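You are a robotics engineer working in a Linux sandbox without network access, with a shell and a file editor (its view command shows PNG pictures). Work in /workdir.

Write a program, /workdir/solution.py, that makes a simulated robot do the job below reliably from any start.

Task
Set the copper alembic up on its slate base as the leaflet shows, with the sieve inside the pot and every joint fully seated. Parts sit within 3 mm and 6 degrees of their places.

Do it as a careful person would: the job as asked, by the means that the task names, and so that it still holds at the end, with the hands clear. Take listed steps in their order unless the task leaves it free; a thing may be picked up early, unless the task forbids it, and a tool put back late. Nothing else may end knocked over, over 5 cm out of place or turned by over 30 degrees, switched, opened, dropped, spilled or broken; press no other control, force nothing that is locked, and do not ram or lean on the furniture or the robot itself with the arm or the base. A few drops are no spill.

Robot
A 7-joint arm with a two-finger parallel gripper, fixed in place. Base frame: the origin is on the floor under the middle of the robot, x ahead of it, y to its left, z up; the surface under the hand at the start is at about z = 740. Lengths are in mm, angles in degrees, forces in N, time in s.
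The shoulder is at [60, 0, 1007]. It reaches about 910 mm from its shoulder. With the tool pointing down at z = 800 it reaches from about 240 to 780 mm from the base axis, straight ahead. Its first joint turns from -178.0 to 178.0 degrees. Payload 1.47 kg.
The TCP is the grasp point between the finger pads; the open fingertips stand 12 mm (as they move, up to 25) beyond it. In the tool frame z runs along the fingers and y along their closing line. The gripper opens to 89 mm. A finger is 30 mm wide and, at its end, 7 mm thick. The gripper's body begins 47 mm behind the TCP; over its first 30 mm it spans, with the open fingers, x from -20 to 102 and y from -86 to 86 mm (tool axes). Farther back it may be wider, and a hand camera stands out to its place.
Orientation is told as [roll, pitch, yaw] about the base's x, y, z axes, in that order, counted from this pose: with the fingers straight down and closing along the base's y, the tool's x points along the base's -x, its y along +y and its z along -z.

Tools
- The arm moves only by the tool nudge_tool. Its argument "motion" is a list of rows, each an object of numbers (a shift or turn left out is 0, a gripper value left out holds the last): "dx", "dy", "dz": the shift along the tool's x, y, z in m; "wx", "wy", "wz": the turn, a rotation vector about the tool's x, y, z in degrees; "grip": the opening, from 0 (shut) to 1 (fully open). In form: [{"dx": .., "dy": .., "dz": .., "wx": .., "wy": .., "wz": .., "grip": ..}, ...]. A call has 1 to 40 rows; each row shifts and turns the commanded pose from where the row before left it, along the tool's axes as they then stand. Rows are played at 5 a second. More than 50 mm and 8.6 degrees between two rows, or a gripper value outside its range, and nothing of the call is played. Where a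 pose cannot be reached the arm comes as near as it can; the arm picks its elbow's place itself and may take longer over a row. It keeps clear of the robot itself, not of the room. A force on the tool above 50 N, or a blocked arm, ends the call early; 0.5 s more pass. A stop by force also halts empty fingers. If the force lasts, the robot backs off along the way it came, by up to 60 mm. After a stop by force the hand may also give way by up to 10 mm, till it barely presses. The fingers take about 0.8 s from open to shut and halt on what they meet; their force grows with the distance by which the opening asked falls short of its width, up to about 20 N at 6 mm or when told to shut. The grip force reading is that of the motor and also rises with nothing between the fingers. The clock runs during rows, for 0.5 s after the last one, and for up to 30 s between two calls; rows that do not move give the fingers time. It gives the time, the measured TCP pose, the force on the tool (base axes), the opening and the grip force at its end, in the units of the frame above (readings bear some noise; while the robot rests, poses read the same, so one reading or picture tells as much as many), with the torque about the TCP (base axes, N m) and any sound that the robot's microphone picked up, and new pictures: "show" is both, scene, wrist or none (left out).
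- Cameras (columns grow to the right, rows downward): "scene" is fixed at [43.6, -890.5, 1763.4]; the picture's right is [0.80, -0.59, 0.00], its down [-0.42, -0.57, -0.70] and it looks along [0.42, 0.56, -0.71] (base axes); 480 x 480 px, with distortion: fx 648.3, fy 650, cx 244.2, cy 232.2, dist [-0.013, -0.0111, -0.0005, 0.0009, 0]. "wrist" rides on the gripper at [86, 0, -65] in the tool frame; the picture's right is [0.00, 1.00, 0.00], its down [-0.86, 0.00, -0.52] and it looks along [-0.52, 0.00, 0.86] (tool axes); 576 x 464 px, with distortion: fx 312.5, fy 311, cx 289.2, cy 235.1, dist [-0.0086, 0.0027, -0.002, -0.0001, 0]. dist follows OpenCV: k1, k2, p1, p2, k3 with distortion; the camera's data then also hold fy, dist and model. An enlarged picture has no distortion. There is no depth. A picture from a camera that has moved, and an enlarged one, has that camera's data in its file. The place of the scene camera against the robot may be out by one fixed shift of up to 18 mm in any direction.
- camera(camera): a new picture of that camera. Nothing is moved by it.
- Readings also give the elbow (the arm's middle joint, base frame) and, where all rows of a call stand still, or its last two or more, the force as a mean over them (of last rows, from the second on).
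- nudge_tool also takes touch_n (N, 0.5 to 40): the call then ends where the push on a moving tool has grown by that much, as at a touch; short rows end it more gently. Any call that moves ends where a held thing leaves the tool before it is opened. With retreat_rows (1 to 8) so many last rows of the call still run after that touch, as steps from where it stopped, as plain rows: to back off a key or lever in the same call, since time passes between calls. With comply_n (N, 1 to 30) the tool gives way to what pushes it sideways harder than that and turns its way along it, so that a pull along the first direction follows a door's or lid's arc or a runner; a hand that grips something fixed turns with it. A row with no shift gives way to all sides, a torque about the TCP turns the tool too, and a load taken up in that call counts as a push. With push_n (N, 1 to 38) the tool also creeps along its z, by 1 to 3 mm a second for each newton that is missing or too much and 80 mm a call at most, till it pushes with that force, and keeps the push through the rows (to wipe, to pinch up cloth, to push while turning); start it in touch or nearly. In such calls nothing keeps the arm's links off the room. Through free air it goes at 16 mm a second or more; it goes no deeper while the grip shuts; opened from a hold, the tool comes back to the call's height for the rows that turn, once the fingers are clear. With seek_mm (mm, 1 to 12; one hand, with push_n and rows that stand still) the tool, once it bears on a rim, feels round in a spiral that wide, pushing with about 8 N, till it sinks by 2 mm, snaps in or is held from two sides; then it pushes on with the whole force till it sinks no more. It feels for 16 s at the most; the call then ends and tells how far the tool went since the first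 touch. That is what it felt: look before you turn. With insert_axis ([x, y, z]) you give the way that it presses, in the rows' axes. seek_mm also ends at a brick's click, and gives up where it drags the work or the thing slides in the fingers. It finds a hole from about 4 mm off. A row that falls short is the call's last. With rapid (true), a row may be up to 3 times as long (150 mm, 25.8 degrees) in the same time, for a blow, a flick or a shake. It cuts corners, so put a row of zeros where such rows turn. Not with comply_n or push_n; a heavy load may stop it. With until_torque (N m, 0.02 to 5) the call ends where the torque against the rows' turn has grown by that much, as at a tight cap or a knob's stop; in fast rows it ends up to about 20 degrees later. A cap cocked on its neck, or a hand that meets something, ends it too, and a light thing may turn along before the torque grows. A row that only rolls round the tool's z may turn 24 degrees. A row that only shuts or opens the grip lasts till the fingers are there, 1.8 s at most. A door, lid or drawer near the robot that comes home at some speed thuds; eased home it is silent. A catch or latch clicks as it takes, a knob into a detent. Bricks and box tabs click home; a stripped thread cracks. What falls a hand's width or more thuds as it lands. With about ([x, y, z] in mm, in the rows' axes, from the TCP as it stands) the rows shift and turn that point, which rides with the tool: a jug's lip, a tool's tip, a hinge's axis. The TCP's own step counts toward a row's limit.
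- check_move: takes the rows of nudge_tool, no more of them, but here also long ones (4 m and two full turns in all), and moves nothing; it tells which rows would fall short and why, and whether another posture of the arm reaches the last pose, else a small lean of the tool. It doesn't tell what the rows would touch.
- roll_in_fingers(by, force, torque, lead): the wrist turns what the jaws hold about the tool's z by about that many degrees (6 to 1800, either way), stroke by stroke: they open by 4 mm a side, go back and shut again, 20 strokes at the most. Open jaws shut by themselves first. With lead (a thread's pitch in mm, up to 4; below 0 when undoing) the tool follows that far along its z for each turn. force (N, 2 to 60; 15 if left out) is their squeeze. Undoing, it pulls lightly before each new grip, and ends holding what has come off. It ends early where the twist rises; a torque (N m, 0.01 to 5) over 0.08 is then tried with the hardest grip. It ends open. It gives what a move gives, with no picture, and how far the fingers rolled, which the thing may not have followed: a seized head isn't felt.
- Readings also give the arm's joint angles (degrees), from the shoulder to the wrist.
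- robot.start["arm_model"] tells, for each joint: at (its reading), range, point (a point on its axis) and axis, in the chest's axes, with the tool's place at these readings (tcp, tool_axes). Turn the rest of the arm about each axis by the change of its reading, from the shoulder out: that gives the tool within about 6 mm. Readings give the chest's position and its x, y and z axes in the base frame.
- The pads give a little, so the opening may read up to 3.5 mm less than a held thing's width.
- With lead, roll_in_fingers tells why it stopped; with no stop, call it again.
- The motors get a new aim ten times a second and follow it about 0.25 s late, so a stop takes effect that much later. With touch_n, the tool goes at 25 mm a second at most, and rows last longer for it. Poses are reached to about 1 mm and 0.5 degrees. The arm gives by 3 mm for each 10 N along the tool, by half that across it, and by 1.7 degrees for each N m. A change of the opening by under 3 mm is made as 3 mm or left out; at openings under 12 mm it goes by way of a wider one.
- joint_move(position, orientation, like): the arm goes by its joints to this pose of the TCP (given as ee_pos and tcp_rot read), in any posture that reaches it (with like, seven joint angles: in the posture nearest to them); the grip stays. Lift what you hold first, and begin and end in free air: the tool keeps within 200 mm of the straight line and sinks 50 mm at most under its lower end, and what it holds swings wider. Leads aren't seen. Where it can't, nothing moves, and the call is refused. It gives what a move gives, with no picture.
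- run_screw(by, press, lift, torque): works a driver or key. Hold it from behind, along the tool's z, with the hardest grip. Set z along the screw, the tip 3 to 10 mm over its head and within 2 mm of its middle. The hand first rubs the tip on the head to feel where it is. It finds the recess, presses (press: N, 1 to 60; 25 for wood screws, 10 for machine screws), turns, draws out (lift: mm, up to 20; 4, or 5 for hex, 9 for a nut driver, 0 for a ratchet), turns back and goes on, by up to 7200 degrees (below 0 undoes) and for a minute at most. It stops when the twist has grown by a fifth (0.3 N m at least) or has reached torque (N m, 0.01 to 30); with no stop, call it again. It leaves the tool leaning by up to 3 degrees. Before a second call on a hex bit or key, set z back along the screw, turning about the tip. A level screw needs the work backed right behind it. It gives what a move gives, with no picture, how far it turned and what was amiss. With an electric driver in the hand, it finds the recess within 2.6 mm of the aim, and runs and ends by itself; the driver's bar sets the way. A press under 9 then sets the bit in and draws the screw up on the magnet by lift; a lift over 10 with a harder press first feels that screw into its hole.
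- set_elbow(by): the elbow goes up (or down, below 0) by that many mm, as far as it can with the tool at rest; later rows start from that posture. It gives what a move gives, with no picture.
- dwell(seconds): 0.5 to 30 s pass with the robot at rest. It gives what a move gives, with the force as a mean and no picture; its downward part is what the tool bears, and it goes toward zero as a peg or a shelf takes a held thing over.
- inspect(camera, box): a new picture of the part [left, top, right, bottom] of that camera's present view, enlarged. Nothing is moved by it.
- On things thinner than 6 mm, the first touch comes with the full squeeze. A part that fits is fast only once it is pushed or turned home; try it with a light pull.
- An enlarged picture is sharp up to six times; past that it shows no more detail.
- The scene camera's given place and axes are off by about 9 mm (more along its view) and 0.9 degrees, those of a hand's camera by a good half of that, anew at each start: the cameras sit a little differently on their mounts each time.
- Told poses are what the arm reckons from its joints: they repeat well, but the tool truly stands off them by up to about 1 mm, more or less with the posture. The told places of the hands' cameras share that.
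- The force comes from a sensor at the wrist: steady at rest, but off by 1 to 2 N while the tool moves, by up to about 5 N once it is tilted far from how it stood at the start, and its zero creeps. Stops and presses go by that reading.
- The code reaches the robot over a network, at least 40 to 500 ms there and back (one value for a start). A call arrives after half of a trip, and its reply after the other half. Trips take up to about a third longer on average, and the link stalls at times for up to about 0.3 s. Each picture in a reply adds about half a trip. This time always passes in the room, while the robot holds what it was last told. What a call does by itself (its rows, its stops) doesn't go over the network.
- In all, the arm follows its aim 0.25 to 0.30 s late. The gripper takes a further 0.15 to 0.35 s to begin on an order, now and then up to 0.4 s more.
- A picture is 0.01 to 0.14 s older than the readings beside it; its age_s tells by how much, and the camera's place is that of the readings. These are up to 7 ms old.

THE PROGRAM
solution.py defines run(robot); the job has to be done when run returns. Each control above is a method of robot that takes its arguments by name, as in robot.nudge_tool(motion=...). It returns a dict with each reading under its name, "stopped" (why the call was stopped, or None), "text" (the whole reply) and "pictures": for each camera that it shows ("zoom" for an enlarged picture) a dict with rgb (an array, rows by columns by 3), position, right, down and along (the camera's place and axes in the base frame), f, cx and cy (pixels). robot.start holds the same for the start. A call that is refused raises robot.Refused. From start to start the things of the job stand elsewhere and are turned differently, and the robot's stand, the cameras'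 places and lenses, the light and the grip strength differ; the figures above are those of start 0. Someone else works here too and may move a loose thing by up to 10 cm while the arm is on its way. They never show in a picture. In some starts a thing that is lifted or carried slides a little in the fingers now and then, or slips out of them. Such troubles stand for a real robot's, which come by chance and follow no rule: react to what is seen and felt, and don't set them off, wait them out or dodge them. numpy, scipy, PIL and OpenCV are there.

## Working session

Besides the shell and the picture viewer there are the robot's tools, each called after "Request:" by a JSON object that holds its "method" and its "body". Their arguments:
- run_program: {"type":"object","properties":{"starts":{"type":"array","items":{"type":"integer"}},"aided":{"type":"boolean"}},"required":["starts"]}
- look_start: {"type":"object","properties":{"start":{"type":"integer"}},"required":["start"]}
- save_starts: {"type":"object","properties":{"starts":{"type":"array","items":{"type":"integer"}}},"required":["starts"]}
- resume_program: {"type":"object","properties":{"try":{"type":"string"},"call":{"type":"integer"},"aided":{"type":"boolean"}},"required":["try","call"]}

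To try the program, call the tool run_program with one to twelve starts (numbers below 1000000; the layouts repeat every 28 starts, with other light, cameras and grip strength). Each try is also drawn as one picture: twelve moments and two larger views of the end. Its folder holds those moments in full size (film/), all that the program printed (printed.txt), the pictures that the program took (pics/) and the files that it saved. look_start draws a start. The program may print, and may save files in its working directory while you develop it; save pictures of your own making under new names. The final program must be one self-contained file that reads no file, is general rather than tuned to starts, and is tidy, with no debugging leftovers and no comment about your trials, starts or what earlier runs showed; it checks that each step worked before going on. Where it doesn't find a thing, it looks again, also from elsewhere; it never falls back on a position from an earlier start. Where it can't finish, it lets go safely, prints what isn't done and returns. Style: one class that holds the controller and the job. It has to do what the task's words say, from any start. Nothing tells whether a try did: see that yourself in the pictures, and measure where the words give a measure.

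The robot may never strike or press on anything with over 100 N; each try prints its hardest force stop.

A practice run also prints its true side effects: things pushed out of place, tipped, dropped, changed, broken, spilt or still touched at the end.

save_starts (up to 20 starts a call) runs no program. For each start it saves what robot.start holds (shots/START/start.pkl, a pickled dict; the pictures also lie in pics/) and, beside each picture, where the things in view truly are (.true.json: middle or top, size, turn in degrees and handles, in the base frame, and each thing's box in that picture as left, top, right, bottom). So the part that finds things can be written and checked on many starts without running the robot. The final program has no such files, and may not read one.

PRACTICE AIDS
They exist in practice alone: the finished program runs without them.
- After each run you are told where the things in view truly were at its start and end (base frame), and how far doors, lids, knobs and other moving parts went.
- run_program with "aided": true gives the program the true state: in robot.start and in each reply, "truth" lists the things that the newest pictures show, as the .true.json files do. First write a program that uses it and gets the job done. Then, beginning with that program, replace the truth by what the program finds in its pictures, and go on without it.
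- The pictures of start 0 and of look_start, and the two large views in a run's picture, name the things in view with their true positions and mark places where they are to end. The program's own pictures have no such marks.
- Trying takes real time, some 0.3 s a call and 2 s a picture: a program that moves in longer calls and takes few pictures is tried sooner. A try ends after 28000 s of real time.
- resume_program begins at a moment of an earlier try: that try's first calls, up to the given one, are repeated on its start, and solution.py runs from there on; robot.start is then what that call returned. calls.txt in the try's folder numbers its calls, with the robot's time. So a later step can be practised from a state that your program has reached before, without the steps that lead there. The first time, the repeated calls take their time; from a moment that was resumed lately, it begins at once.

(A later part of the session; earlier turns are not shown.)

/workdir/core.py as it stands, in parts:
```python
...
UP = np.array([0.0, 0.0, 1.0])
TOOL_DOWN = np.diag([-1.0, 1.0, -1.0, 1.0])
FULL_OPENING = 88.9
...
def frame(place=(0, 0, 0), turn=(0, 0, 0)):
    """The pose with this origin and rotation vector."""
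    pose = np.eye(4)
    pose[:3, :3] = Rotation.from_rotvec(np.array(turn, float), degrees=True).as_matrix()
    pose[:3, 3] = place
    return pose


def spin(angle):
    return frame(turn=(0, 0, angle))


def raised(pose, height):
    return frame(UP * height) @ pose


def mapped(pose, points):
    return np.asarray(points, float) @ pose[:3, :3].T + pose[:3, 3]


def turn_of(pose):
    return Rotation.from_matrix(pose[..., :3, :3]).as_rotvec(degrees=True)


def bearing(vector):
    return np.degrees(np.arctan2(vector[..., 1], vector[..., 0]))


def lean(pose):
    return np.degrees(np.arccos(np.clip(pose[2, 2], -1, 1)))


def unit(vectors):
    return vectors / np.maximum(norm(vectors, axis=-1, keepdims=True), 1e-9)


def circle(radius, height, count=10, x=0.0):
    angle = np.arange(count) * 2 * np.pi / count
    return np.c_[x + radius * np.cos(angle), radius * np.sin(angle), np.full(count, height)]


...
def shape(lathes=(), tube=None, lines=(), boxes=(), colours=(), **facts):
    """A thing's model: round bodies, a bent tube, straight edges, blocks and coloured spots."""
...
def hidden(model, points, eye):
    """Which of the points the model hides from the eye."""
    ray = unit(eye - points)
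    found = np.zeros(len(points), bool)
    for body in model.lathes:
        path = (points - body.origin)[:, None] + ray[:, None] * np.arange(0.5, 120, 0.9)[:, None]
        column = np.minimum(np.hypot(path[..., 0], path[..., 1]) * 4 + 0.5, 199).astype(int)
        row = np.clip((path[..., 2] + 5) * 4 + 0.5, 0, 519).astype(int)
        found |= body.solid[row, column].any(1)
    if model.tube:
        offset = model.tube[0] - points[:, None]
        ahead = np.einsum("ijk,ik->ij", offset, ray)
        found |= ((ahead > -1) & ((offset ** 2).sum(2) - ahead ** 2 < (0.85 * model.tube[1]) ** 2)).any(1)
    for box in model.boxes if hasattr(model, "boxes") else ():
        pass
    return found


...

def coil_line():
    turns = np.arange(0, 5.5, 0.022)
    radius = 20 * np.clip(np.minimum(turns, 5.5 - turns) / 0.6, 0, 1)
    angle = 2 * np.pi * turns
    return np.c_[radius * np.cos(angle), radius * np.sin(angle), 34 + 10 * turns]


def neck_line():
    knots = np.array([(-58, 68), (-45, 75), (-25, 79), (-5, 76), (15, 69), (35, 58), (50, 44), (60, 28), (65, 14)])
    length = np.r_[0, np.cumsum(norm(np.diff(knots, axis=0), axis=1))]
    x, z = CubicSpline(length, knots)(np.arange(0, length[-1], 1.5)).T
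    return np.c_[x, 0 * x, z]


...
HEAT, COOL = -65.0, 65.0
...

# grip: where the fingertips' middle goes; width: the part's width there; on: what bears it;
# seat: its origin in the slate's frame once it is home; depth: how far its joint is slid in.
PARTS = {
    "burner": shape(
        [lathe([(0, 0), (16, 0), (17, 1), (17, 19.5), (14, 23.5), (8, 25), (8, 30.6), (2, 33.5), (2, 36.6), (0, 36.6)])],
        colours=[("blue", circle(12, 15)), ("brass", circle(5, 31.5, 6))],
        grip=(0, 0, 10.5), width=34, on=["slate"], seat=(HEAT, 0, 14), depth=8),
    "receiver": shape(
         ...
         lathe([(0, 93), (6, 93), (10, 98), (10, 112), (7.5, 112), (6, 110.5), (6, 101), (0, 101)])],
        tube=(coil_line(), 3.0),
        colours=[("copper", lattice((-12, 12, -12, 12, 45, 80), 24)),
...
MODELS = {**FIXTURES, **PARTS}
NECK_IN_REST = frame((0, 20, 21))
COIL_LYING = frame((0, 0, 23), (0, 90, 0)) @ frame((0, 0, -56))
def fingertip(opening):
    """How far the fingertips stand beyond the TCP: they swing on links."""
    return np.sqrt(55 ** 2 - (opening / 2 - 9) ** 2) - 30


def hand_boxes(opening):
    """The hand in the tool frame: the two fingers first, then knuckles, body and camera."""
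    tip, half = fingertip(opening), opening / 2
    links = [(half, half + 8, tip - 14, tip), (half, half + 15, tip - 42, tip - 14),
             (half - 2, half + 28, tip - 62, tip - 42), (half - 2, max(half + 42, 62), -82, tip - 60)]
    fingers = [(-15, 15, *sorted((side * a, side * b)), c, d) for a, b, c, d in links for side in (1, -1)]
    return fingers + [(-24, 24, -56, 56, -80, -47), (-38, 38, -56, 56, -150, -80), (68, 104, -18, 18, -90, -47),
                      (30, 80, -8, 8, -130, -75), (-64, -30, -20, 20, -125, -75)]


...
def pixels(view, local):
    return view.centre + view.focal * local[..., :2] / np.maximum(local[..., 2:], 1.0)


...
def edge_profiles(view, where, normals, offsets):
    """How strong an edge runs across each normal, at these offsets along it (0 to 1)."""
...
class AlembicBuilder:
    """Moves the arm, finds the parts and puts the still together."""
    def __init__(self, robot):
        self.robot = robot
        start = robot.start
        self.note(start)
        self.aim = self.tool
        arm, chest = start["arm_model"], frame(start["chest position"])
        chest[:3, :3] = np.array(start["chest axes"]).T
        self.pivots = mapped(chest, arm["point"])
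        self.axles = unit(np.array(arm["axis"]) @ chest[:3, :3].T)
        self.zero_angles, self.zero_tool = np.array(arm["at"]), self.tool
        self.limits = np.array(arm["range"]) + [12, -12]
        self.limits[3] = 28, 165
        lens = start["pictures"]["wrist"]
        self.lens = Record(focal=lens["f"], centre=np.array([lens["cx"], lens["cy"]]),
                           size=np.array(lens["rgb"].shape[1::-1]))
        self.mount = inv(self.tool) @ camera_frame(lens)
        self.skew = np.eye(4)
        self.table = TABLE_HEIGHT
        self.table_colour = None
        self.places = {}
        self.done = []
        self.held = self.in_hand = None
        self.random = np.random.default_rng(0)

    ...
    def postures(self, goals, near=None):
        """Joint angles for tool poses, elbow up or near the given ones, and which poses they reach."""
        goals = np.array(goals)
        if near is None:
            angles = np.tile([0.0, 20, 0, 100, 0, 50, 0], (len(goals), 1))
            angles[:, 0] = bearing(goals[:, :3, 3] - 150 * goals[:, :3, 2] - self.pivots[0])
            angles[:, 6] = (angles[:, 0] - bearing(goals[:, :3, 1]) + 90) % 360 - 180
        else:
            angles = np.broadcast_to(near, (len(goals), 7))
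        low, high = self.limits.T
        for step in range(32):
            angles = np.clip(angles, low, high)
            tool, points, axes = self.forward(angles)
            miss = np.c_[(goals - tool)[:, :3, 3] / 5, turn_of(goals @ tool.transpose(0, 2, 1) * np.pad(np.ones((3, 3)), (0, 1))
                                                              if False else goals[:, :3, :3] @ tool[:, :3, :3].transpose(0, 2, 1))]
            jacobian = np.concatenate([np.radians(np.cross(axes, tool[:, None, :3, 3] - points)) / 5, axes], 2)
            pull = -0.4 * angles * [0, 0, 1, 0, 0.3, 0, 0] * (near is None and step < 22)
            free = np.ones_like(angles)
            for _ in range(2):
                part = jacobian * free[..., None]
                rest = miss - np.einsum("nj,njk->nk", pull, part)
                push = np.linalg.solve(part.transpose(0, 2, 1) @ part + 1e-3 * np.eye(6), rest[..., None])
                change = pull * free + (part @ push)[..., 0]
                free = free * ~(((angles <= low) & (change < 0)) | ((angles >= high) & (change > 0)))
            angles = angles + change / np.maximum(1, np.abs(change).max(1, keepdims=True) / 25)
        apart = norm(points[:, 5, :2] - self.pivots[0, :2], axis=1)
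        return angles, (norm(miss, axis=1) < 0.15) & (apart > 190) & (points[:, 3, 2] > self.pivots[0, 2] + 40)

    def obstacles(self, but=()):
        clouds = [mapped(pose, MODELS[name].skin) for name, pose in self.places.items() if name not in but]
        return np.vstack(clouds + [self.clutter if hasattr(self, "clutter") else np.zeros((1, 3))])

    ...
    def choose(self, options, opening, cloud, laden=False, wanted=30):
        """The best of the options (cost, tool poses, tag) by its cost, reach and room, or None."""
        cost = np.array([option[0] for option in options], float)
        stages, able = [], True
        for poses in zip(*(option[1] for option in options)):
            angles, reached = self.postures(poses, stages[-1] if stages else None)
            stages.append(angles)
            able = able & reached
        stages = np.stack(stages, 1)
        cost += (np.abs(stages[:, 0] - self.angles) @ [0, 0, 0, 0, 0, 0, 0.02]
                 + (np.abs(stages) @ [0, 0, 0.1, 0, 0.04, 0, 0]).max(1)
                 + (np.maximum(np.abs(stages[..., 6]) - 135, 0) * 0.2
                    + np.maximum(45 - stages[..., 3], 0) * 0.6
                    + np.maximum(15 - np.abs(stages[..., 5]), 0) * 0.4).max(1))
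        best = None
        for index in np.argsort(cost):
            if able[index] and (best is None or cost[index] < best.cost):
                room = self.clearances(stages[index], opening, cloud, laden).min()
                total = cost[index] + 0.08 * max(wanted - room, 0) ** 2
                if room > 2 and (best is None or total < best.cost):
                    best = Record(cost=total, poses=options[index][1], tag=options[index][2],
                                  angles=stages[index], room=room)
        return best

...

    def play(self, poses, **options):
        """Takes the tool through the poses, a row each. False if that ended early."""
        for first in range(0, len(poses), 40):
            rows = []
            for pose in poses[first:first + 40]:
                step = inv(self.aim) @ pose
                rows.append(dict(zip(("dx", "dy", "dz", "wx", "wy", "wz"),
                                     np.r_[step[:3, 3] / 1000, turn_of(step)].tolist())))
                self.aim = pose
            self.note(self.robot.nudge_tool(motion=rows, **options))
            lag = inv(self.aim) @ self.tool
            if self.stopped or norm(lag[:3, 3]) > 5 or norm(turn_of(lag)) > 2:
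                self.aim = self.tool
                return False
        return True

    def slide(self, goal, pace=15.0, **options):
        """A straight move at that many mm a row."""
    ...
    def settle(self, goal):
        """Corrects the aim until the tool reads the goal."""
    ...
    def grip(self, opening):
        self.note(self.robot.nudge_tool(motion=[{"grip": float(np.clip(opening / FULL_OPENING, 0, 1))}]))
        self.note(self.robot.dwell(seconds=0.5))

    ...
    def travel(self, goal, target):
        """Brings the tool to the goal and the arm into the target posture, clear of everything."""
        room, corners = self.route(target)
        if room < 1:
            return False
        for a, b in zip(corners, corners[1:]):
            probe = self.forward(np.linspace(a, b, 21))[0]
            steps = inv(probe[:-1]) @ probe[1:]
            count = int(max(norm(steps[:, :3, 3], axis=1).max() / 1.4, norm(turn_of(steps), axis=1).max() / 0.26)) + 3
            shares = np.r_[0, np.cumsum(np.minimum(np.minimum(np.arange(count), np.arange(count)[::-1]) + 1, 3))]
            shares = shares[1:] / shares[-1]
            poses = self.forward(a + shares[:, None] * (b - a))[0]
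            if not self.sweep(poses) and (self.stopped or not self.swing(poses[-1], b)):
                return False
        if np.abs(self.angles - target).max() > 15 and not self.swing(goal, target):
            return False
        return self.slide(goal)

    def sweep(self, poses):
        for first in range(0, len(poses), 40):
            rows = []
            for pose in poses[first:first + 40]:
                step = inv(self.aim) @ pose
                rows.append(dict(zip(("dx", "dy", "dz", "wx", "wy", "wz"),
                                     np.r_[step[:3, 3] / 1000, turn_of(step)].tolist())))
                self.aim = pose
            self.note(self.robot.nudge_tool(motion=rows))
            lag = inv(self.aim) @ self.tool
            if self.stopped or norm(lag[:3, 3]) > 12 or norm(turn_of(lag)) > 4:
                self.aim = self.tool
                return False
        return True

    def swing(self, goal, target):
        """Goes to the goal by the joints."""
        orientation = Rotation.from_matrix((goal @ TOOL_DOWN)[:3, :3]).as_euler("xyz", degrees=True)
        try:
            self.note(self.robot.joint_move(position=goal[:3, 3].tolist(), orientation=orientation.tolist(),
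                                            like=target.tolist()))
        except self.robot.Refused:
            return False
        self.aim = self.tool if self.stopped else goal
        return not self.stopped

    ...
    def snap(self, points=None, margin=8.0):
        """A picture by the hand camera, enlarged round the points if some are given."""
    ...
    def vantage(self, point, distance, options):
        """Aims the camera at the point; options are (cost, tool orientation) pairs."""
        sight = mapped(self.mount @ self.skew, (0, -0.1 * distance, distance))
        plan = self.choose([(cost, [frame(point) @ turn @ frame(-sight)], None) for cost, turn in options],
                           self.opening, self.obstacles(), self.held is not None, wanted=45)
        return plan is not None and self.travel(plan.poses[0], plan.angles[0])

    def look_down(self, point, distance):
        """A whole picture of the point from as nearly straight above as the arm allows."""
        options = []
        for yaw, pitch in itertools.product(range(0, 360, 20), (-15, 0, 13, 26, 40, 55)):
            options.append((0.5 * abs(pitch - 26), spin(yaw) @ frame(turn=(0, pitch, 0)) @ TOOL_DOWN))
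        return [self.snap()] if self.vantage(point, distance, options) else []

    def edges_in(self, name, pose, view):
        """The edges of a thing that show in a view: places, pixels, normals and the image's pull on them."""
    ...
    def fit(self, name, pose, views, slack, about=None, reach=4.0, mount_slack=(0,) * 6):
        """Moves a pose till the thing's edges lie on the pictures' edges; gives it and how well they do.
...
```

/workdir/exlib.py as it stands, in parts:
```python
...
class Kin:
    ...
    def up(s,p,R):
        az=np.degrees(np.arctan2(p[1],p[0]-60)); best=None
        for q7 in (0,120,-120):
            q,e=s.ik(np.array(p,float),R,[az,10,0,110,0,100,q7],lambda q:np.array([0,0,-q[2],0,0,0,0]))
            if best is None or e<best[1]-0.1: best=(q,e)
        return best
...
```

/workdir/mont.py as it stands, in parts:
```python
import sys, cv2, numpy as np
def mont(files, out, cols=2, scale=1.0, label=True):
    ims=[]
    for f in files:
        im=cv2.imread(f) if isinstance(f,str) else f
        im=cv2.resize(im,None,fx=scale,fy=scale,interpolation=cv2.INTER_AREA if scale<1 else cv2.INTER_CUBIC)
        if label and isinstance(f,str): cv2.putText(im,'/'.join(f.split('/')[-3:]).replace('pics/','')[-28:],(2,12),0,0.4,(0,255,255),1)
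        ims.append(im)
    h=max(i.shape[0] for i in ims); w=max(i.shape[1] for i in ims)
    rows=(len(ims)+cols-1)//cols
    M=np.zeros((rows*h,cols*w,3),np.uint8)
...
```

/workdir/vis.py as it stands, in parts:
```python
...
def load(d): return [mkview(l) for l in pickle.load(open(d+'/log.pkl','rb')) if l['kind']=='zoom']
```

```bash
cd /workdir; python3 - <<'E'
s=open('core.py').read()
s=s.replace('''    for box in model.boxes if hasattr(model, "boxes") else ():
        pass
''','')
a=s.index('            miss = np.c_[(goals - tool)'); b=s.index('            jacobian = ')
s=s[:a]+'            miss = np.c_[(goals - tool)[:, :3, 3] / 5, turn_of(goals @ inv(tool))]\n'+s[b:]
s=s.replace('''np.vstack(clouds + [self.clutter if hasattr(self, "clutter") else np.zeros((1, 3))])''','np.vstack(clouds + [self.clutter])')
s=s.replace('''        self.places = {}
''','''        self.places = {}
        self.clutter = np.zeros((1, 3))
''')
a=s.index('    def sweep(self'); b=s.index('    def swing(self')
s=s[:a]+s[b:]
s=s.replace('if not self.sweep(poses) and','if not self.play(poses, lag=12) and')
s=s.replace('def play(self, poses, **options):','def play(self, poses, lag=5.0, **options):')
s=s.replace('''            lag = inv(self.aim) @ self.tool
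            if self.stopped or norm(lag[:3, 3]) > 5 or norm(turn_of(lag)) > 2:''','''            miss = inv(self.aim) @ self.tool
            if self.stopped or norm(miss[:3, 3]) > lag or norm(turn_of(miss)) > 0.4 * lag:''')
s=s.replace('grip=(0, 0, 10.5)','grip=10.5')
import re
s=re.sub(r'grip=\(0, 0, ([\d.]+)\)',r'grip=\1',s)
s=s.replace('# grip: where the fingertips\' middle goes;','# grip: how far down the fingers reach;')
s=s.replace('''def hand_boxes(opening):''','''def hold(part, yaw, pitch):
    """The tool's pose in a part's frame. A positive pitch leans the hand so that its camera rises."""
    side = 1 if pitch >= 0 else -1
    corner = frame((side * np.interp(abs(pitch), (0, 45, 90), (15, 0, -9)), 0, part.grip), (0, pitch, 0))
    return spin(yaw) @ corner @ TOOL_DOWN @ frame((15 * side, 0, -fingertip(part.width)))


def bearers(name):
    """Everything that a part stands on once it is home."""
    return [below for first in getattr(MODELS[name], "on", ()) for below in (first, *bearers(first))]


def hand_boxes(opening):''')
s+='''
    # ------------------------------------------------------------ finding

    def find_slate(self):
        """Turns the elbow up and looks over the table from high above until the slate shows."""
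        goal = frame((400, 100, self.tool[2, 3] + 80)) @ spin(195) @ TOOL_DOWN
        if not self.swing(goal, self.postures([goal])[0][0]):
            return False
        for azimuth in (15, -25, 55, -5, 35, -50, 80):
            spot = mapped(spin(azimuth), (560, 0, self.table))
            views = self.look_down(spot, 450)
            if views:
                self.table_colour = self.commonest_colour(views)
                pose = self.search("slate", views, frame(spot), (-300, 300, -350, 350))
                if pose is not None:
                    self.places["slate"] = pose
                    return True
        return False

    def calibrate(self):
        """Measures the slate and the camera's mount together, from pictures taken all round."""
        slate = self.places["slate"]
        away = bearing(slate[:3, 3])
        views = []
        for yaw, pitch, roll, distance in ((180, 26, 0, 300), (180, 0, 0, 230), (240, 10, 25, 260), (290, 0, 0, 240),
                                           (180, 50, 0, 260), (120, 10, -25, 260), (70, 0, 0, 240)):
            turns = [(abs(more), spin(away + yaw + more) @ frame(turn=(roll, pitch, 0)) @ TOOL_DOWN)
                     for more in (0, -20, 20, -40, 40)]
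            if self.vantage(mapped(slate, (0, 0, 14)), distance, turns):
                views.append(self.snap(mapped(slate, MODELS["slate"].skin), 25))
        sightings = [(view, *self.fit("slate", slate, [view], (12, 12, 10, 0, 0, 2), reach=20)) for view in views]
        good = [(view, pose) for view, pose, support in sightings if support > 0.5]
        if len(good) < 4:
            return False
        terms = np.vstack([np.c_[np.eye(3), -view.told[:3, :3]] for view, _ in good])
        answer = np.linalg.lstsq(terms, np.ravel([pose[:3, 3] for _, pose in good]), rcond=None)[0]
        slate, self.skew = good[0][1], frame(answer[3:])
        slate[:3, 3] = answer[:3]
        for reach in (4, 1.5):
            slate, support = self.fit("slate", slate, views, (3, 3, 3, 0, 0, 1), reach=reach,
                                      mount_slack=(3, 3, 3, 0.7, 0.7, 0.7))
        self.places["slate"], self.table = slate, slate[2, 3]
        return support > 0.5

    def survey(self):
        """Looks over the whole work area and finds whatever is not yet home."""
        slate = self.places["slate"]
        views = []
        for x, y in ((300, -90), (110, -90), (-110, -90), (-330, -90), (-330, 110), (-110, 110), (110, 110), (300, 110)):
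            views += self.look_down(mapped(slate, (x, y, 0)), 320)
        self.table_colour = self.commonest_colour(views)
        self.find_all(views)

    def commonest_colour(self, views):
        return np.median(np.vstack([view.image[view.clear > 0][::20] for view in views]), axis=0)

    def sharpen(self, name, slack=3.0):
        """Measures where a thing stands from an enlarged picture. False if it isn't there."""
        pose = self.places[name]
        turn = slack if name == "neck" or lean(pose) > 20 else 0
        view = self.snap(mapped(pose, MODELS[name].skin), 4 + slack)
        pose, support = self.fit(name, pose, [view], (slack, slack, 0, 0, 0, turn),
                                 about=frame(mapped(pose, MODELS[name].middle)), reach=1.5 * slack)
        if support > 0.45:
            self.places[name] = pose
        return support > 0.45

    def look_again(self, name):
        """Looks for a part that isn't where it was: round about, then everywhere."""
        last = self.places.pop(name, None)
        if last is not None:
            views = [view for aside in (-50, 50) for view in self.look_down(last[:3, 3] + (0, aside, 0), 320)]
            self.find_all(views)
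        if name not in self.places:
            self.survey()
        return name in self.places

    # ------------------------------------------------------------ handling

    def seat(self, name):
        """Where a part belongs, going by what bears it."""
        part, slate = PARTS[name], self.places["slate"]
        pose = slate @ frame(part.seat)
        mouths = []
        for below in part.on:
            if below == "neck":
                mouths.append(mapped(self.places[below], (HEAT, 0, PARTS[below].height)))
            elif below in self.done:
                mouths.append(mapped(self.places[below], UP * PARTS[below].height))
        if len(mouths) == 2:
            pose[:3, :3] = spin(bearing(mouths[1] - mouths[0]))[:3, :3]
        if mouths:
            pose[:2, 3] = np.mean(mouths, axis=0)[:2]
        return pose

    def plan_taking(self, name, pitch):
        part, pose = PARTS[name], self.places[name]
        yaws = np.arange(0, 360, 15)
        if name == "neck":
            yaws = (0, 180)
        elif lean(pose) > 20:
            yaws = bearing(pose[2, :3]) + np.array([0, 180])
        options = []
        for yaw in yaws:
            grasp = pose @ hold(part, yaw, pitch)
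            if grasp[2, 2] < -0.6:
                back = 35 + max(mapped(pose, part.skin)[:, 2].max() - grasp[2, 3] + 25, 20)
                options.append((0, [grasp @ frame((0, 0, -back)), grasp, raised(grasp, 45)], (yaw, pitch)))
        return self.choose(options, min(part.width + 20, FULL_OPENING), self.obstacles(but=[name]))

    def plan_setting(self, name, seat, in_hand):
        part = PARTS[name]
        options = []
        for yaw in (0,) if name == "neck" else range(0, 360, 15):
            goal = seat @ spin(yaw) @ inv(in_hand)
            aside = -unit(goal[:3, 0] * (1, 1, 0) + goal[:3, 2] * (0.2, 0.2, 0)) * (part.bounds[3] + 32)
            options.append((0, [raised(frame(aside) @ goal, part.depth + 30), raised(goal, part.depth + 10), goal,
                                raised(goal, 60)], yaw))
        return self.choose(options, part.width + 10, self.obstacles(but=[name, *bearers(name)]))

    def plan(self, name, seat):
        """The way to take a part that also lets it be set on the seat, or None."""
        pitches = (0, 12, -12, 24, -24, 36, -36) if lean(self.places[name]) < 20 else (90, -90, 75, -75, 60, -60, 45, -45)
        best, least = None, np.inf
        for pitch in pitches:
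            cost = 0.4 * abs(abs(pitch) - pitches[0])
            taking = cost < least and self.plan_taking(name, pitch)
            setting = taking and self.plan_setting(name, seat, inv(hold(PARTS[name], *taking.tag)))
            if setting and cost + taking.cost + setting.cost < least:
                best, least = taking, cost + taking.cost + setting.cost
                best.setting = setting
        return best

    def take(self, name, plan):
        """Grips a part and lifts it. False if it isn't in the hand afterwards."""
        part = PARTS[name]
        grasp = hold(part, *plan.tag)
        self.grip(part.width + 20)
        if not self.travel(plan.poses[0], plan.angles[0]) or not self.sharpen(name):
            return False
        self.slide(self.places[name] @ grasp @ inv(plan.poses[1]) @ plan.poses[0])
        above = self.aim
        if not self.slide(self.places[name] @ grasp, pace=4, touch_n=5) or not self.sharpen(name, 1.5):
            self.slide(above)
            return False
        self.settle(self.places[name] @ grasp)
        self.grip(0)
        if abs(self.opening - part.width + 1) > 4:
            self.grip(part.width + 20)
            self.slide(above)
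            return False
        self.held, self.in_hand = name, inv(self.tool) @ self.places[name]
        self.in_hand[1, 3] = 0
        self.slide(raised(self.aim, 45), pace=6)
        return self.still_held()

    def still_held(self):
        """Checks the grip and measures how the part sits in it."""
        part = PARTS[self.held]
        if self.opening < part.width - 6:
            self.held = None
            return False
        pose = self.tool @ self.in_hand
        view = self.snap(mapped(pose, part.skin), 10)
        about = self.tool @ frame((0, 0, fingertip(part.width) - 8))
        pose, support = self.fit(self.held, pose, [view], (2, 0.5, 3, 0.5, 3, 0), about=about, reach=6)
        return True

    def put(self, name, seat):
        """Lowers the part in the hand onto its seat and lets go once it is felt to be home."""
        part = PARTS[name]
        plan = self.plan_setting(name, seat, self.in_hand)
        if plan is None or not self.travel(plan.poses[0], plan.angles[0]) or not self.still_held():
            return False
        for below in part.on:
            self.sharpen(below, 1.5)
        goal = self.seat(name) @ spin(plan.tag) @ inv(self.in_hand)
        self.slide(raised(goal, part.depth + 6), pace=8)
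        self.settle(self.aim)
        self.slide(raised(goal, -8), pace=1.2, touch_n=4)
        self.places[name] = self.tool @ self.in_hand
        self.held = None
        self.grip(part.width + 16)
        self.slide(raised(self.tool, 60), pace=8)
        return self.sharpen(name, 2)

    def install(self, name):
        for _ in range(4):
            if name not in self.places and not self.look_again(name):
                continue
            seat = self.seat(name)
            plan = self.plan(name, seat)
            if plan and self.take(name, plan) and self.put(name, seat):
                self.done.append(name)
                return True
            if self.held:
                return False
            self.look_again(name)
        return False

    def build(self):
        if self.find_slate() and self.calibrate():
            self.survey()
            for name in PARTS:
                if not self.install(name):
                    break
        missing = [name for name in PARTS if name not in self.done]
        print("Not set up: " + ", ".join(missing) if missing else "The alembic is set up.")


def run(robot):
    AlembicBuilder(robot).build()
'''
s=s.replace('''        """The best of the options (cost, tool poses, tag) by its cost, reach and room, or None."""
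''','''        """The best of the options (cost, tool poses, tag) by its cost, reach and room, or None."""
        if not options:
            return None
''')
open('core.py','w').write(s)
E
cat > offl.py <<'E'
import json,pickle,numpy as np,time,sys
import core
from core import *
NAMES={'spirit burner':'burner','glass receiver':'receiver','black stove':'stove','brass stand':'stand','copper pot':'pot','plant sieve':'sieve','copper column':'column','onion dome':'dome','cooling bucket':'bucket','cooling coil':'coil','swan neck':'neck','dial thermometer':'thermometer','slate alembic base':'slate','alembic leaflet':'leaflet'}
class Fake:
    class Refused(Exception): pass
    def __init__(s,st): s.start=st
def truth(s):
    T={}
    for c in ('scene','wrist'):
        for t in json.load(open(f'shots/{s}/pics/000_{c}.true.json'))['things']: T[t['name']]=t
    return T
def pose_of(n,t):
    c=np.array(t['centre'],float)
    if n=='leaflet': return frame((c[0],c[1],740))@spin(t['yaw'])@frame((0,-96.5,0),(54,0,0))
    if n=='coil' and t['tilt']>45: return frame((c[0],c[1],740))@spin(t['yaw']+90)@COIL_LYING
    return frame((c[0],c[1],t['foot_top_z'][0]))@spin(t['yaw'])
def world(s):
    T=truth(s%28 if s>39 else s); P={NAMES[k]:pose_of(NAMES[k],t) for k,t in T.items() if k in NAMES}
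    P['slate']=P['neck']@frame((-250,-55,-21)); P['rest']=P['neck']@inv(NECK_IN_REST)
    cl=[np.array(t['centre'])*[1,1,0]+[0,0,740]+np.vstack([circle(t['size'][0]/2,z) for z in (10,40,t['size'][2])]) for k,t in T.items() if 'bottle' in k]
    return P,np.vstack(cl+[np.zeros((1,3))])
def builder(s):
    b=AlembicBuilder(Fake(pickle.load(open(f'shots/{s}/start.pkl','rb')))); b.places,b.clutter=world(s); return b
if __name__=='__main__':
  for s in map(int,sys.argv[1:]):
    b=builder(s); out=f'{s:2d} '; t=time.time()
    if 'leaflet' not in b.places: out+='noleaf '
    for n in PARTS:
        if n not in b.places: out+=f'|{n[:4]} ? '; b.places[n]=b.seat(n); b.done.append(n); continue
        p=b.plan(n,b.seat(n))
        if p is None: out+=f'|{n[:4]} NONE '
        else:
            if p.tag[1] or min(p.room,p.setting.room)<20 or p.cost+p.setting.cost>25: out+=f'|{n[:4]} p{p.tag[1]} r{p.room:.0f}/{p.setting.room:.0f} c{p.cost:.0f}/{p.setting.cost:.0f} '
            b.angles=p.setting.angles[-1]
        b.places[n]=b.seat(n); b.done.append(n)
    print(out,f'{time.time()-t:.0f}s',flush=True)
E
python3 - <<'E'
import pickle,numpy as np
import sys; sys.path.insert(0,'/workdir')
from offl import *
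for s in (16,27,20):
    T=truth(s); print(s,T['cooling coil'],T.get('alembic leaflet'),T['swan neck']['yaw'])
for n,p in (('burner',0),('burner',30),('burner',-30),('coil',90)):
    h=hold(PARTS[n],0,p); print(n,p,h.round(2)[:3].tolist(), mapped(h,(86,0,-65)).round(), mapped(h,[(15,0,fingertip(34)),(-15,0,fingertip(34))]).round(1).tolist())
E
```

```text
16 {'name': 'cooling coil', 'centre': [369.0, 172.0, 763.0], 'size': [50.0, 50.0, 112.0], 'yaw': 15.0, 'tilt': 90, 'foot_top_z': [737.0, 789.0], 'box': [138, 250, 223, 291]} None -45.0
27 {'name': 'cooling coil', 'centre': [564.0, 78.0, 763.0], 'size': [50.0, 50.0, 112.0], 'yaw': -148.0, 'tilt': 90, 'foot_top_z': [737.0, 789.0]} None -45.0
20 {'name': 'cooling coil', 'centre': [609.0, 141.0, 763.0], 'size': [50.0, 50.0, 112.0], 'yaw': -48.0, 'tilt': 90, 'foot_top_z': [737.0, 789.0], 'box': [200, 244, 274, 306]} None -45.0
burner 0 [[-1.0, 0.0, 0.0, 0.0], [0.0, 1.0, 0.0, 0.0], [0.0, 0.0, -1.0, 34.92]] [-86.   0. 100.] [[-15.0, 0.0, 10.5], [15.0, 0.0, 10.5]]
burner 30 [[-0.87, 0.0, -0.5, 4.22], [0.0, 1.0, 0.0, 0.0], [0.5, 0.0, -0.87, 39.14]] [-38.   0. 138.] [[-21.0, 0.0, 25.5], [5.0, 0.0, 10.5]]
burner -30 [[-0.87, 0.0, 0.5, -4.22], [0.0, 1.0, 0.0, 0.0], [-0.5, 0.0, -0.87, 39.14]] [-111.    0.   52.] [[-5.0, 0.0, 10.5], [21.0, 0.0, 25.5]]
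coil 90 [[-0.0, 0.0, -1.0, 15.99], [0.0, 1.0, 0.0, 0.0], [1.0, 0.0, -0.0, 114.0]] [ 81.   0. 200.] [[-8.4, 0.0, 129.0], [-8.4, 0.0, 99.0]]
```

```bash
cd /workdir; cat > ov.py <<'E'
from offl import *
from mont import mont
def mkview(b,l):
    pic=l['pic']
    class R:
        def inspect(s,**k): return {'pictures':{'zoom':pic}}
    b.robot=R(); b.opening=l['w']
    b.tool=frame(l['p']); b.tool[:3,:3]=l['R']
    v=b.snap(); v.rgb=pic['rgb']; return v
def draw(b,v,items,scale=1.0,col=(0,255,0)):
    im=cv2.resize(v.rgb[...,::-1],None,fx=scale,fy=scale,interpolation=cv2.INTER_CUBIC)
    for n,p in items:
        _,w,_,_=b.edges_in(n,p,v)
        for x in w: cv2.circle(im,tuple(np.round(((x+0.5)*scale-0.5)*8).astype(int)),6,col,-1,cv2.LINE_AA,3)
    return im
E
python3 - <<'E'
from ov import *
import time
for s in (16,27,20):
    b=builder(s); L=pickle.load(open(f'runs/007_start{s}/log.pkl','rb')); P=b.places; b.places={}
    V=[mkview(b,l) for l in L[2:10]]
    t=time.time()
    S=[(v,*b.fit('slate',P['slate'],[v],(12,12,10,0,0,2),reach=20)) for v in V]
    print([round(x[2],2) for x in S],time.time()-t)
    good=[(v,p) for v,p,u in S if u>0.5]
    terms=np.vstack([np.c_[np.eye(3),-v.told[:3,:3]] for v,_ in good])
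    a=np.linalg.lstsq(terms,np.ravel([p[:3,3] for _,p in good]),rcond=None); print(a[0].round(1),a[1])
    sl=good[0][1]; sl[:3,3]=a[0][:3]; b.skew=frame(a[0][3:])
    for r in (4,1.5):
        sl,u=b.fit('slate',sl,V,(3,3,3,0,0,1),reach=r,mount_slack=(3,3,3,.7,.7,.7)); print(sl[:3,3].round(2),bearing(sl[:3,0]).round(2),u.round(2),b.skew[:3,3].round(2),turn_of(b.skew).round(2))
    print(P['slate'][:3,3],time.time()-t)
    pickle.dump((b.skew,sl),open(f'tmp/skew{s}.pkl','wb'))
    ims=[draw(b,V[0],[('slate',sl)])]
    for l in L:
        if l['tag']=='cooling coil':
            v=mkview(b,l); ims.append(draw(b,v,[('coil',P['coil'])]))
    mont(ims,f'tmp/c{s}.png',4,0.55)
mont([f'tmp/c{s}.png' for s in (16,27,20)],'tmp/m.png',1,1,False)
E
```

```text
[np.float32(0.88), np.float32(0.86), np.float32(0.89), np.float32(0.87), np.float32(0.85), np.float32(0.84), np.float32(0.83), np.float32(0.83)] 1.21514892578125
[459.  261.5 740.   -3.5   6.4  -3.4] [1.47339921]
[459.   261.42 739.85] -44.94 0.86 [-3.15  4.61 -3.08] [-0.35 -0.08  0.18]
[459.   261.42 739.83] -44.97 0.86 [-3.13  4.58 -3.06] [-0.35 -0.08  0.21]
[459.33243174 261.88582233 740.        ] 2.896167755126953
[np.float32(0.9), np.float32(0.87), np.float32(0.9), np.float32(0.88), np.float32(0.87), np.float32(0.85), np.float32(0.83), np.float32(0.86)] 1.550215482711792
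[495.  296.7 739.9  -3.   -0.9 -14.6] [1.61234789]
[495.02 296.8  739.91] -44.84 0.87 [ -2.38  -0.06 -14.75] [ 0.16 -0.11 -0.51]
[495.02 296.8  739.9 ] -44.79 0.87 [ -2.4   -0.06 -14.75] [ 0.16 -0.1  -0.57]
[495.33243174 296.88582233 740.        ] 3.292975664138794
[np.float32(0.89), np.float32(0.86), np.float32(0.86), np.float32(0.87), np.float32(0.86), np.float32(0.84), np.float32(0.83), np.float32(0.84)] 0.817713737487793
[600.9 333.  739.2  -3.4  -4.9   3.3] [5.23475254]
[600.89 332.96 740.02] -45.13 0.86 [-2.62 -1.79  2.12] [ 0.56 -0.16 -0.04]
[600.89 332.95 740.06] -45.14 0.86 [-2.6  -1.72  2.08] [ 0.58 -0.16 -0.02]
[601.33243174 331.88582233 740.        ] 2.4942612648010254
```

View /workdir/tmp/m.png

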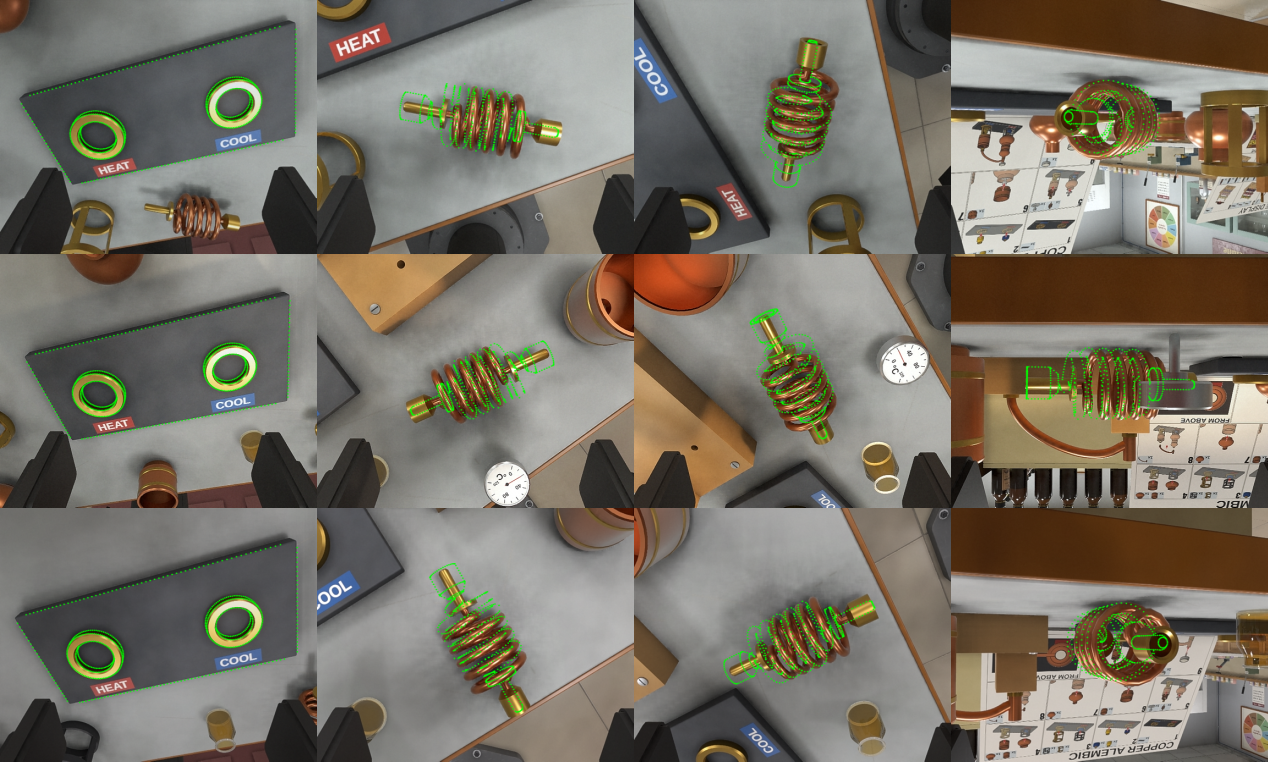

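```bash
cd /workdir; sed -i "s/spin(t\['yaw'\]+90)@COIL_LYING/spin(t['yaw']-90)@COIL_LYING/" offl.py; cat > t6.py <<'E'
from ov import *
from scipy.optimize import minimize
D=[]
for s in (16,27,20):
    b=builder(s); L=pickle.load(open(f'runs/007_start{s}/log.pkl','rb')); P=b.places; b.places={}
    b.skew,sl=pickle.load(open(f'tmp/skew{s}.pkl','rb'))
    V=[mkview(b,l) for l in L if l['tag']=='cooling coil']
    D.append([b,V,P['coil']])
coil=PARTS['coil']; tube=coil.tube; coil.tube=None
for d in D:
    b,V,p=d
    d[2],u=b.fit('coil',p,V,(2,2,1,0,0,2),about=frame(mapped(p,coil.middle)),reach=3); print(u,(inv(p)@d[2])[:3,3].round(1),turn_of(inv(p)@d[2]).round(1))
def line(h,ph,z0,pitch,n,r):
    t=np.arange(0,n,0.022); a=h*2*np.pi*t+np.radians(ph)
    return np.c_[r*np.cos(a),r*np.sin(a),z0+pitch*t]
def score(x,h):
    coil.tube=(line(h,x[0],38,x[1],4.6,x[2]),x[3]); S=[]
    for b,V,p in D:
        for v in V[:2]:
            _,w,n,_=b.edges_in('coil',p,v); S.append(edge_profiles(v,w,n,np.linspace(-1,1,3)).mean())
    return np.mean(S)
for h in (1,-1):
    print(h,[round(float(score((ph,10.5,20,3),h)),2) for ph in range(0,360,30)])
E
python3 t6.py
```

```text
0.556962 [ 0.3 -0.5  0.2] [-0.3  0.   0. ]
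0.5444637 [ 0.1 -0.2  1. ] [ 0.6  0.  -0. ]
0.5749982 [ 0.1 -0.4  0.9] [-0.3  0.   0. ]
1 [0.47, 0.45, 0.44, 0.44, 0.49, 0.54, 0.52, 0.46, 0.43, 0.44, 0.46, 0.48]
-1 [0.5, 0.49, 0.48, 0.47, 0.46, 0.45, 0.44, 0.44, 0.45, 0.46, 0.47, 0.48]
```

```bash
cd /workdir; cat >> t6.py <<'E'
best=[]
for h in (1,-1):
  for pitch in (9.5,10,10.5,11,11.5,12):
    for r in (19,20,21,22):
      for ph in range(0,360,30): best.append((score((ph,pitch,r,3),h),h,ph,pitch,r))
best.sort(reverse=True); print(best[:5])
_,h,ph,pitch,r=best[0]
res=minimize(lambda x:-score(x*[30,1,1,1],h),[ph/30,pitch,r,3],method='Nelder-Mead',options=dict(xatol=0.02,fatol=1e-4,initial_simplex=np.array([ph/30,pitch,r,3])+np.r_[np.zeros((1,4)),np.eye(4)*0.3])); print(res.x*[30,1,1,1],res.fun)
score(res.x*[30,1,1,1],h)
ims=[]
for b,V,p in D[:2]:
    for v in V: 
        c=pixels(v,mapped(inv(v.told@b.skew),mapped(p,coil.middle)))*1.6
        im=draw(b,v,[('coil',p)],1.6); x,y=np.clip(c-220,0,[im.shape[1]-440,im.shape[0]-440]).astype(int); ims.append(im[y:y+440,x:x+440])
mont(ims,'tmp/m.png',3,1)
E
time python3 t6.py
```

```text
0.556962 [ 0.3 -0.5  0.2] [-0.3  0.   0. ]
0.5444637 [ 0.1 -0.2  1. ] [ 0.6  0.  -0. ]
0.5749982 [ 0.1 -0.4  0.9] [-0.3  0.   0. ]
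1 [0.47, 0.45, 0.44, 0.44, 0.49, 0.54, 0.52, 0.46, 0.43, 0.44, 0.46, 0.48]
-1 [0.5, 0.49, 0.48, 0.47, 0.46, 0.45, 0.44, 0.44, 0.45, 0.46, 0.47, 0.48]
[(np.float32(0.53976375), 1, 150, 10.5, 20), (np.float32(0.5227358), 1, 150, 10.5, 19), (np.float32(0.5216314), 1, 180, 10.5, 20), (np.float32(0.515575), 1, 210, 11, 20), (np.float32(0.5131378), 1, 120, 10, 20)]
[159.76766445  10.51045525  20.17201568   2.62143678] -0.5592848658561707
real	0m44.879s
user	0m44.523s
sys	0m0.179s
```

View /workdir/tmp/m.png

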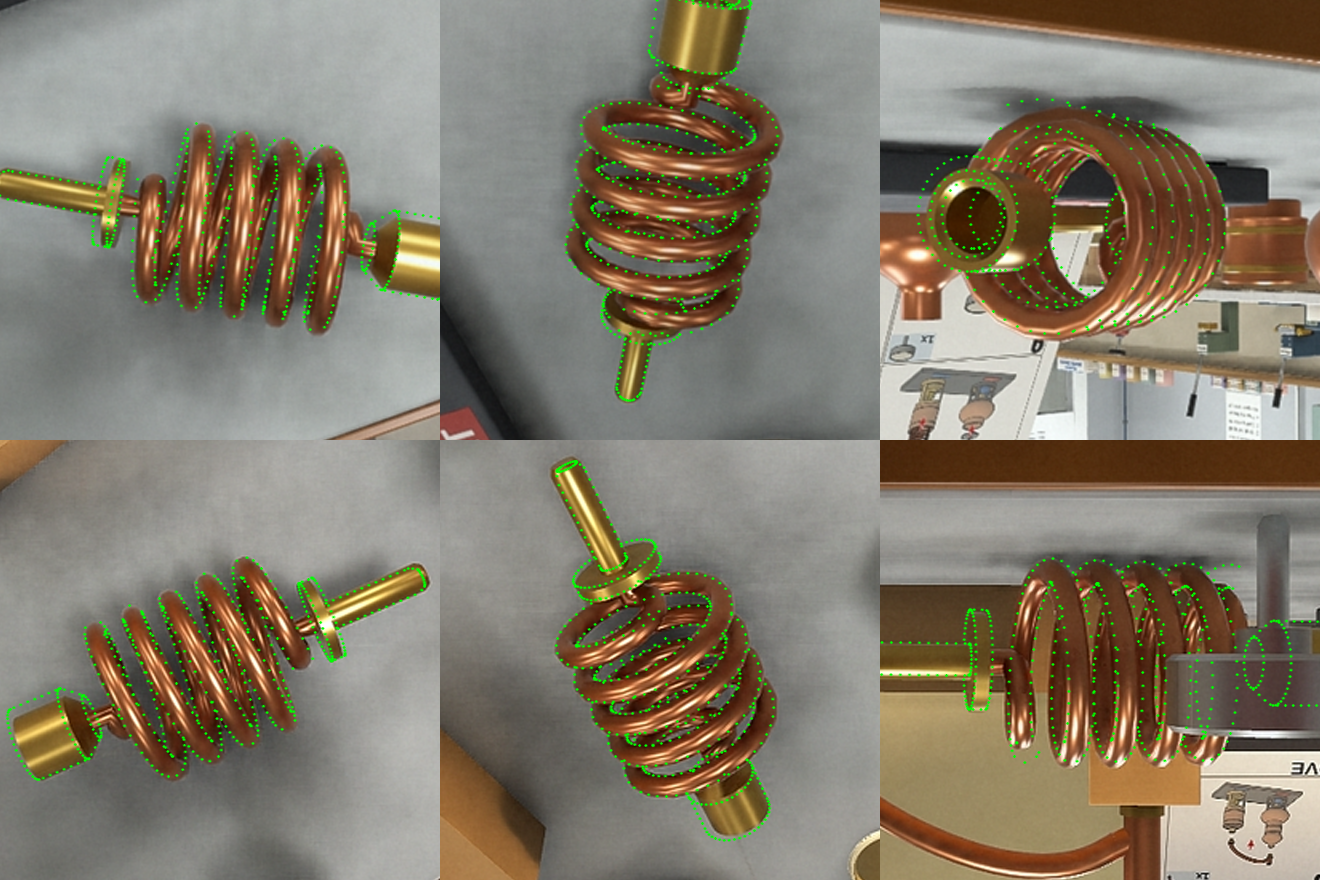

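```bash
cd /workdir; cat > t7.py <<'E'
from ov import *
for s in (16,27,20):
    b=builder(s); L=pickle.load(open(f'runs/007_start{s}/log.pkl','rb')); P=b.places; b.places={}
    b.skew,sl=pickle.load(open(f'tmp/skew{s}.pkl','rb'))
    for k in dict.fromkeys(l['tag'] for l in L[10:]):
        n=NAMES[k]; V=[mkview(b,l) for l in L if l['tag']==k]
        if n=='coil': PARTS[n].tube=None
        ab=lambda p: frame(mapped(p,PARTS[n].middle))
        p=P[n]; t=2*(n in('coil','neck'))
        p2,u=b.fit(n,p,V[:2],(2,2,2,0,0,t),about=ab(p),reach=4)
        o=f'{s} {n:12s} top2 {(p2-p)[:3,3].round(1)} {u:.2f} '
        for v in V[:2]:
            p1,u=b.fit(n,p,[v],(2,2,0,0,0,t),about=ab(p),reach=4); o+=f'one {(p1-p)[:2,3].round(1)} {u:.2f} '
        if len(V)>2:
            v=V[2]; p3,u=b.fit(n,p2,[v],(2,2,3,0,0,0),about=ab(p),reach=5)
            o+=f'side {(p3-p2)[:3,3].round(1)} {u:.2f} dist {norm(v.told[:3,3]-p[:3,3]):.0f}'
        print(o)
E
python3 t7.py
```

```text
16 burner       top2 [-0.6 -0.3 -0.2] 0.66 one [-0.6 -0.4] 0.76 one [-0.5 -0.3] 0.57 
16 receiver     top2 [-0.3 -0.9  0.4] 0.57 one [-0.3 -0.9] 0.67 one [-0.4 -0.7] 0.45 side [0.3 0.3 0.1] 0.39 dist 237
16 stand        top2 [-1.  -0.3  0.9] 0.61 one [-0.9 -0.3] 0.66 one [-1.4 -0. ] 0.55 side [-0.1  1.7 -0.6] 0.68 dist 335
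16 bucket       top2 [-0.3 -0.3 -1.3] 0.63 one [-0.3 -0.6] 0.62 one [-0.3 -0.8] 0.59 side [ 0.7  0.8 -0.3] 0.63 dist 230
16 coil         top2 [-0.6 -0.3 -1. ] 0.62 one [-0.5 -0.2] 0.55 one [-0.5 -0.5] 0.67 side [-0.   2.1  1.7] 0.52 dist 304
16 neck         top2 [ 0.  -0.6  0.5] 0.70 one [ 0.  -0.7] 0.70 one [-0.2  0. ] 0.70 
16 thermometer  top2 [-1.1 -0.4  0.4] 0.56 one [-1.2 -0.5] 0.81 one [-1.1 -0.2] 0.36 side [-0.6 -0.6 -1.6] 0.56 dist 157
27 receiver     top2 [0.8 0.  1.2] 0.53 one [ 1.4 -0.2] 0.58 one [0.4 0.6] 0.58 side [ 0.2 -0.4 -0.9] 0.57 dist 235
27 pot          top2 [-0.1 -0.3 -0.2] 0.66 one [ 0.2 -0.5] 0.69 one [-0.1 -0.4] 0.66 
27 column       top2 [ 0.2  0.6 -0.2] 0.59 one [0.1 0.5] 0.62 one [0.6 0.7] 0.57 side [ 0.6 -1.1 -0.1] 0.63 dist 297
27 bucket       top2 [-0.   0.8 -0.7] 0.65 one [-0.1  0.6] 0.67 one [0.1 0.6] 0.63 side [ 0.8 -0.2 -0.6] 0.65 dist 218
27 coil         top2 [-0.3  1.4 -1.5] 0.68 one [0.6 0.3] 0.56 one [-0.7  1.3] 0.67 side [1.1 0.2 1.7] 0.33 dist 220
27 neck         top2 [-0.6  0.6 -1. ] 0.79 one [-0.2  0.2] 0.80 one [-0.6  0.2] 0.78 
27 thermometer  top2 [0.9 0.2 0.6] 0.58 one [0.9 0.2] 0.79 one [0.9 0.5] 0.41 side [-0.8 -1.8 -0.8] 0.60 dist 157
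20 receiver     top2 [-0.4  0.8  0. ] 0.51 one [-0.4  0.8] 0.53 one [-0.2  0.7] 0.49 side [-0.1 -0.7  0.3] 0.51 dist 214
20 stove        top2 [-0.6  0.6  0.6] 0.45 one [-0.6  0.5] 0.39 one [-0.9  0.8] 0.49 
20 pot          top2 [-0.6  0.4 -0.4] 0.57 one [-0.6  0.2] 0.54 one [-0.5  0.4] 0.59 
20 dome         top2 [-0.4 -0.1  0.4] 0.66 one [-0.4 -0.1] 0.61 one [-0.6  0. ] 0.70 
20 coil         top2 [-0.7  0.4 -1.6] 0.64 one [-0.7 -1. ] 0.60 one [-0.7  0.4] 0.68 side [2.3 2.5 2.3] 0.61 dist 270
20 neck         top2 [-0.5  1.2 -0.4] 0.70 one [-0.4  1.2] 0.70 
```

```bash
cd /workdir; python3 - <<'E'
s=open('core.py').read()
a=s.index('def coil_line'); b=s.index('def neck_line')
s=s[:a]+'''def coil_line():
    turns = np.arange(0.2, 4.5, 0.022)
    angle = 2 * np.pi * turns + np.radians(160)
    return np.c_[20.2 * np.cos(angle), 20.2 * np.sin(angle), 38 + 10.5 * turns]


'''+s[b:]
s=s.replace('tube=(coil_line(), 3.0)','tube=(coil_line(), 2.8)')
open('core.py','w').write(s)
s=open('offl.py').read()
s=s.replace("    cl=[","    P.setdefault('leaflet',P['slate']@frame((-20,195,0),(54,0,0)))\n    cl=[")
open('offl.py','w').write(s)
E
(python3 offl.py $(seq 0 13) > tmp/p1.txt 2>&1 &  python3 offl.py $(seq 14 27) > tmp/p2.txt 2>&1; wait); cat tmp/p1.txt tmp/p2.txt
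```

```text
 0 |coil p90 r30/37 c1/5 |neck p24 r38/95 c2/3 |ther p36 r6/105 c51/2  4s
 1 |coil p90 r7/34 c47/4 |neck p-12 r35/92 c1/1 |ther p24 r29/106 c4/1  4s
 2 |stan p-24 r101/25 c1/4 |coil NONE  4s
 3 |rece p0 r16/42 c16/0 |stan p24 r81/25 c4/4 |coil NONE |colu p-12 r26/22 c3/5 |ther p-12 r24/106 c6/1  11s
 4 |coil p-90 r25/34 c4/5  3s
 5 |burn p12 r26/48 c3/1 |coil p90 r16/34 c18/5 |neck p-12 r35/92 c1/1  5s
 6 |rece p12 r27/39 c3/1 |coil p-90 r58/34 c1/6  5s
 7 |pot p-12 r62/75 c1/1 |buck p36 r21/65 c10/2  4s
 8 |stan p12 r88/25 c1/3 |coil p-90 r4/34 c56/6 |ther p0 r14/106 c24/0  5s
 9 |burn p12 r24/47 c4/1 |siev p0 r19/58 c9/0 |coil p-90 r18/34 c14/5 |colu p0 r20/22 c8/5 |ther p0 r16/106 c18/0  10s
10 |pot p24 r136/74 c1/1 |siev p-24 r2/70 c63/1 |coil p-90 r58/34 c1/5 |ther p-12 r16/106 c17/1  9s
11 |buck p12 r28/66 c2/1 |coil p-90 r58/34 c0/7  4s
12 |coil p90 r15/27 c18/7 |ther p12 r31/106 c1/1  5s
13 |siev p-12 r25/62 c4/1 |coil p-90 r24/34 c4/7 |colu p12 r75/22 c1/5  5s
14 |rece p0 r18/42 c14/0 |coil p90 r7/27 c43/6 |dome p12 r113/60 c2/1  6s
15 |rece p12 r31/44 c1/1 |stan p24 r81/25 c1/4 |coil p90 r29/27 c1/7  5s
16 |burn p12 r12/57 c27/1 |coil p-90 r55/34 c1/5  6s
17 |coil p-90 r31/37 c1/6 |dome p12 r120/59 c1/1 |neck p12 r35/92 c1/2  5s
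18 |stan p24 r126/25 c7/4 |buck p24 r31/54 c3/1  4s
19 |stan p12 r62/25 c1/3 |siev p12 r9/58 c49/0 |coil NONE |ther p-12 r16/106 c19/1  10s
20 |siev p24 r32/55 c2/1 |coil p-90 r58/37 c2/8 |neck p36 r39/97 c10/3 |ther NONE  5s
21 |stan p-12 r96/25 c1/3 |coil p-90 r26/34 c2/7 |ther p12 r30/106 c3/1  4s
22 |siev p-12 r23/70 c4/0 |coil NONE |ther p-12 r21/106 c10/1  8s
23 |siev p12 r29/57 c2/1 |coil p90 r29/55 c1/5 |colu p0 r12/22 c36/5 |neck p-12 r35/92 c1/1 |ther p12 r21/106 c7/1  9s
24 |stan p-36 r38/25 c2/5 |coil p90 r24/34 c4/6  5s
25 |rece p0 r11/45 c38/0 |coil p-90 r35/37 c0/7 |neck p12 r35/92 c1/2 |ther p12 r28/106 c4/1  7s
26 |pot p-12 r88/74 c1/1 |coil p-90 r25/37 c7/5 |dome NONE  3s
27 |coil p90 r20/34 c9/5  3s
```

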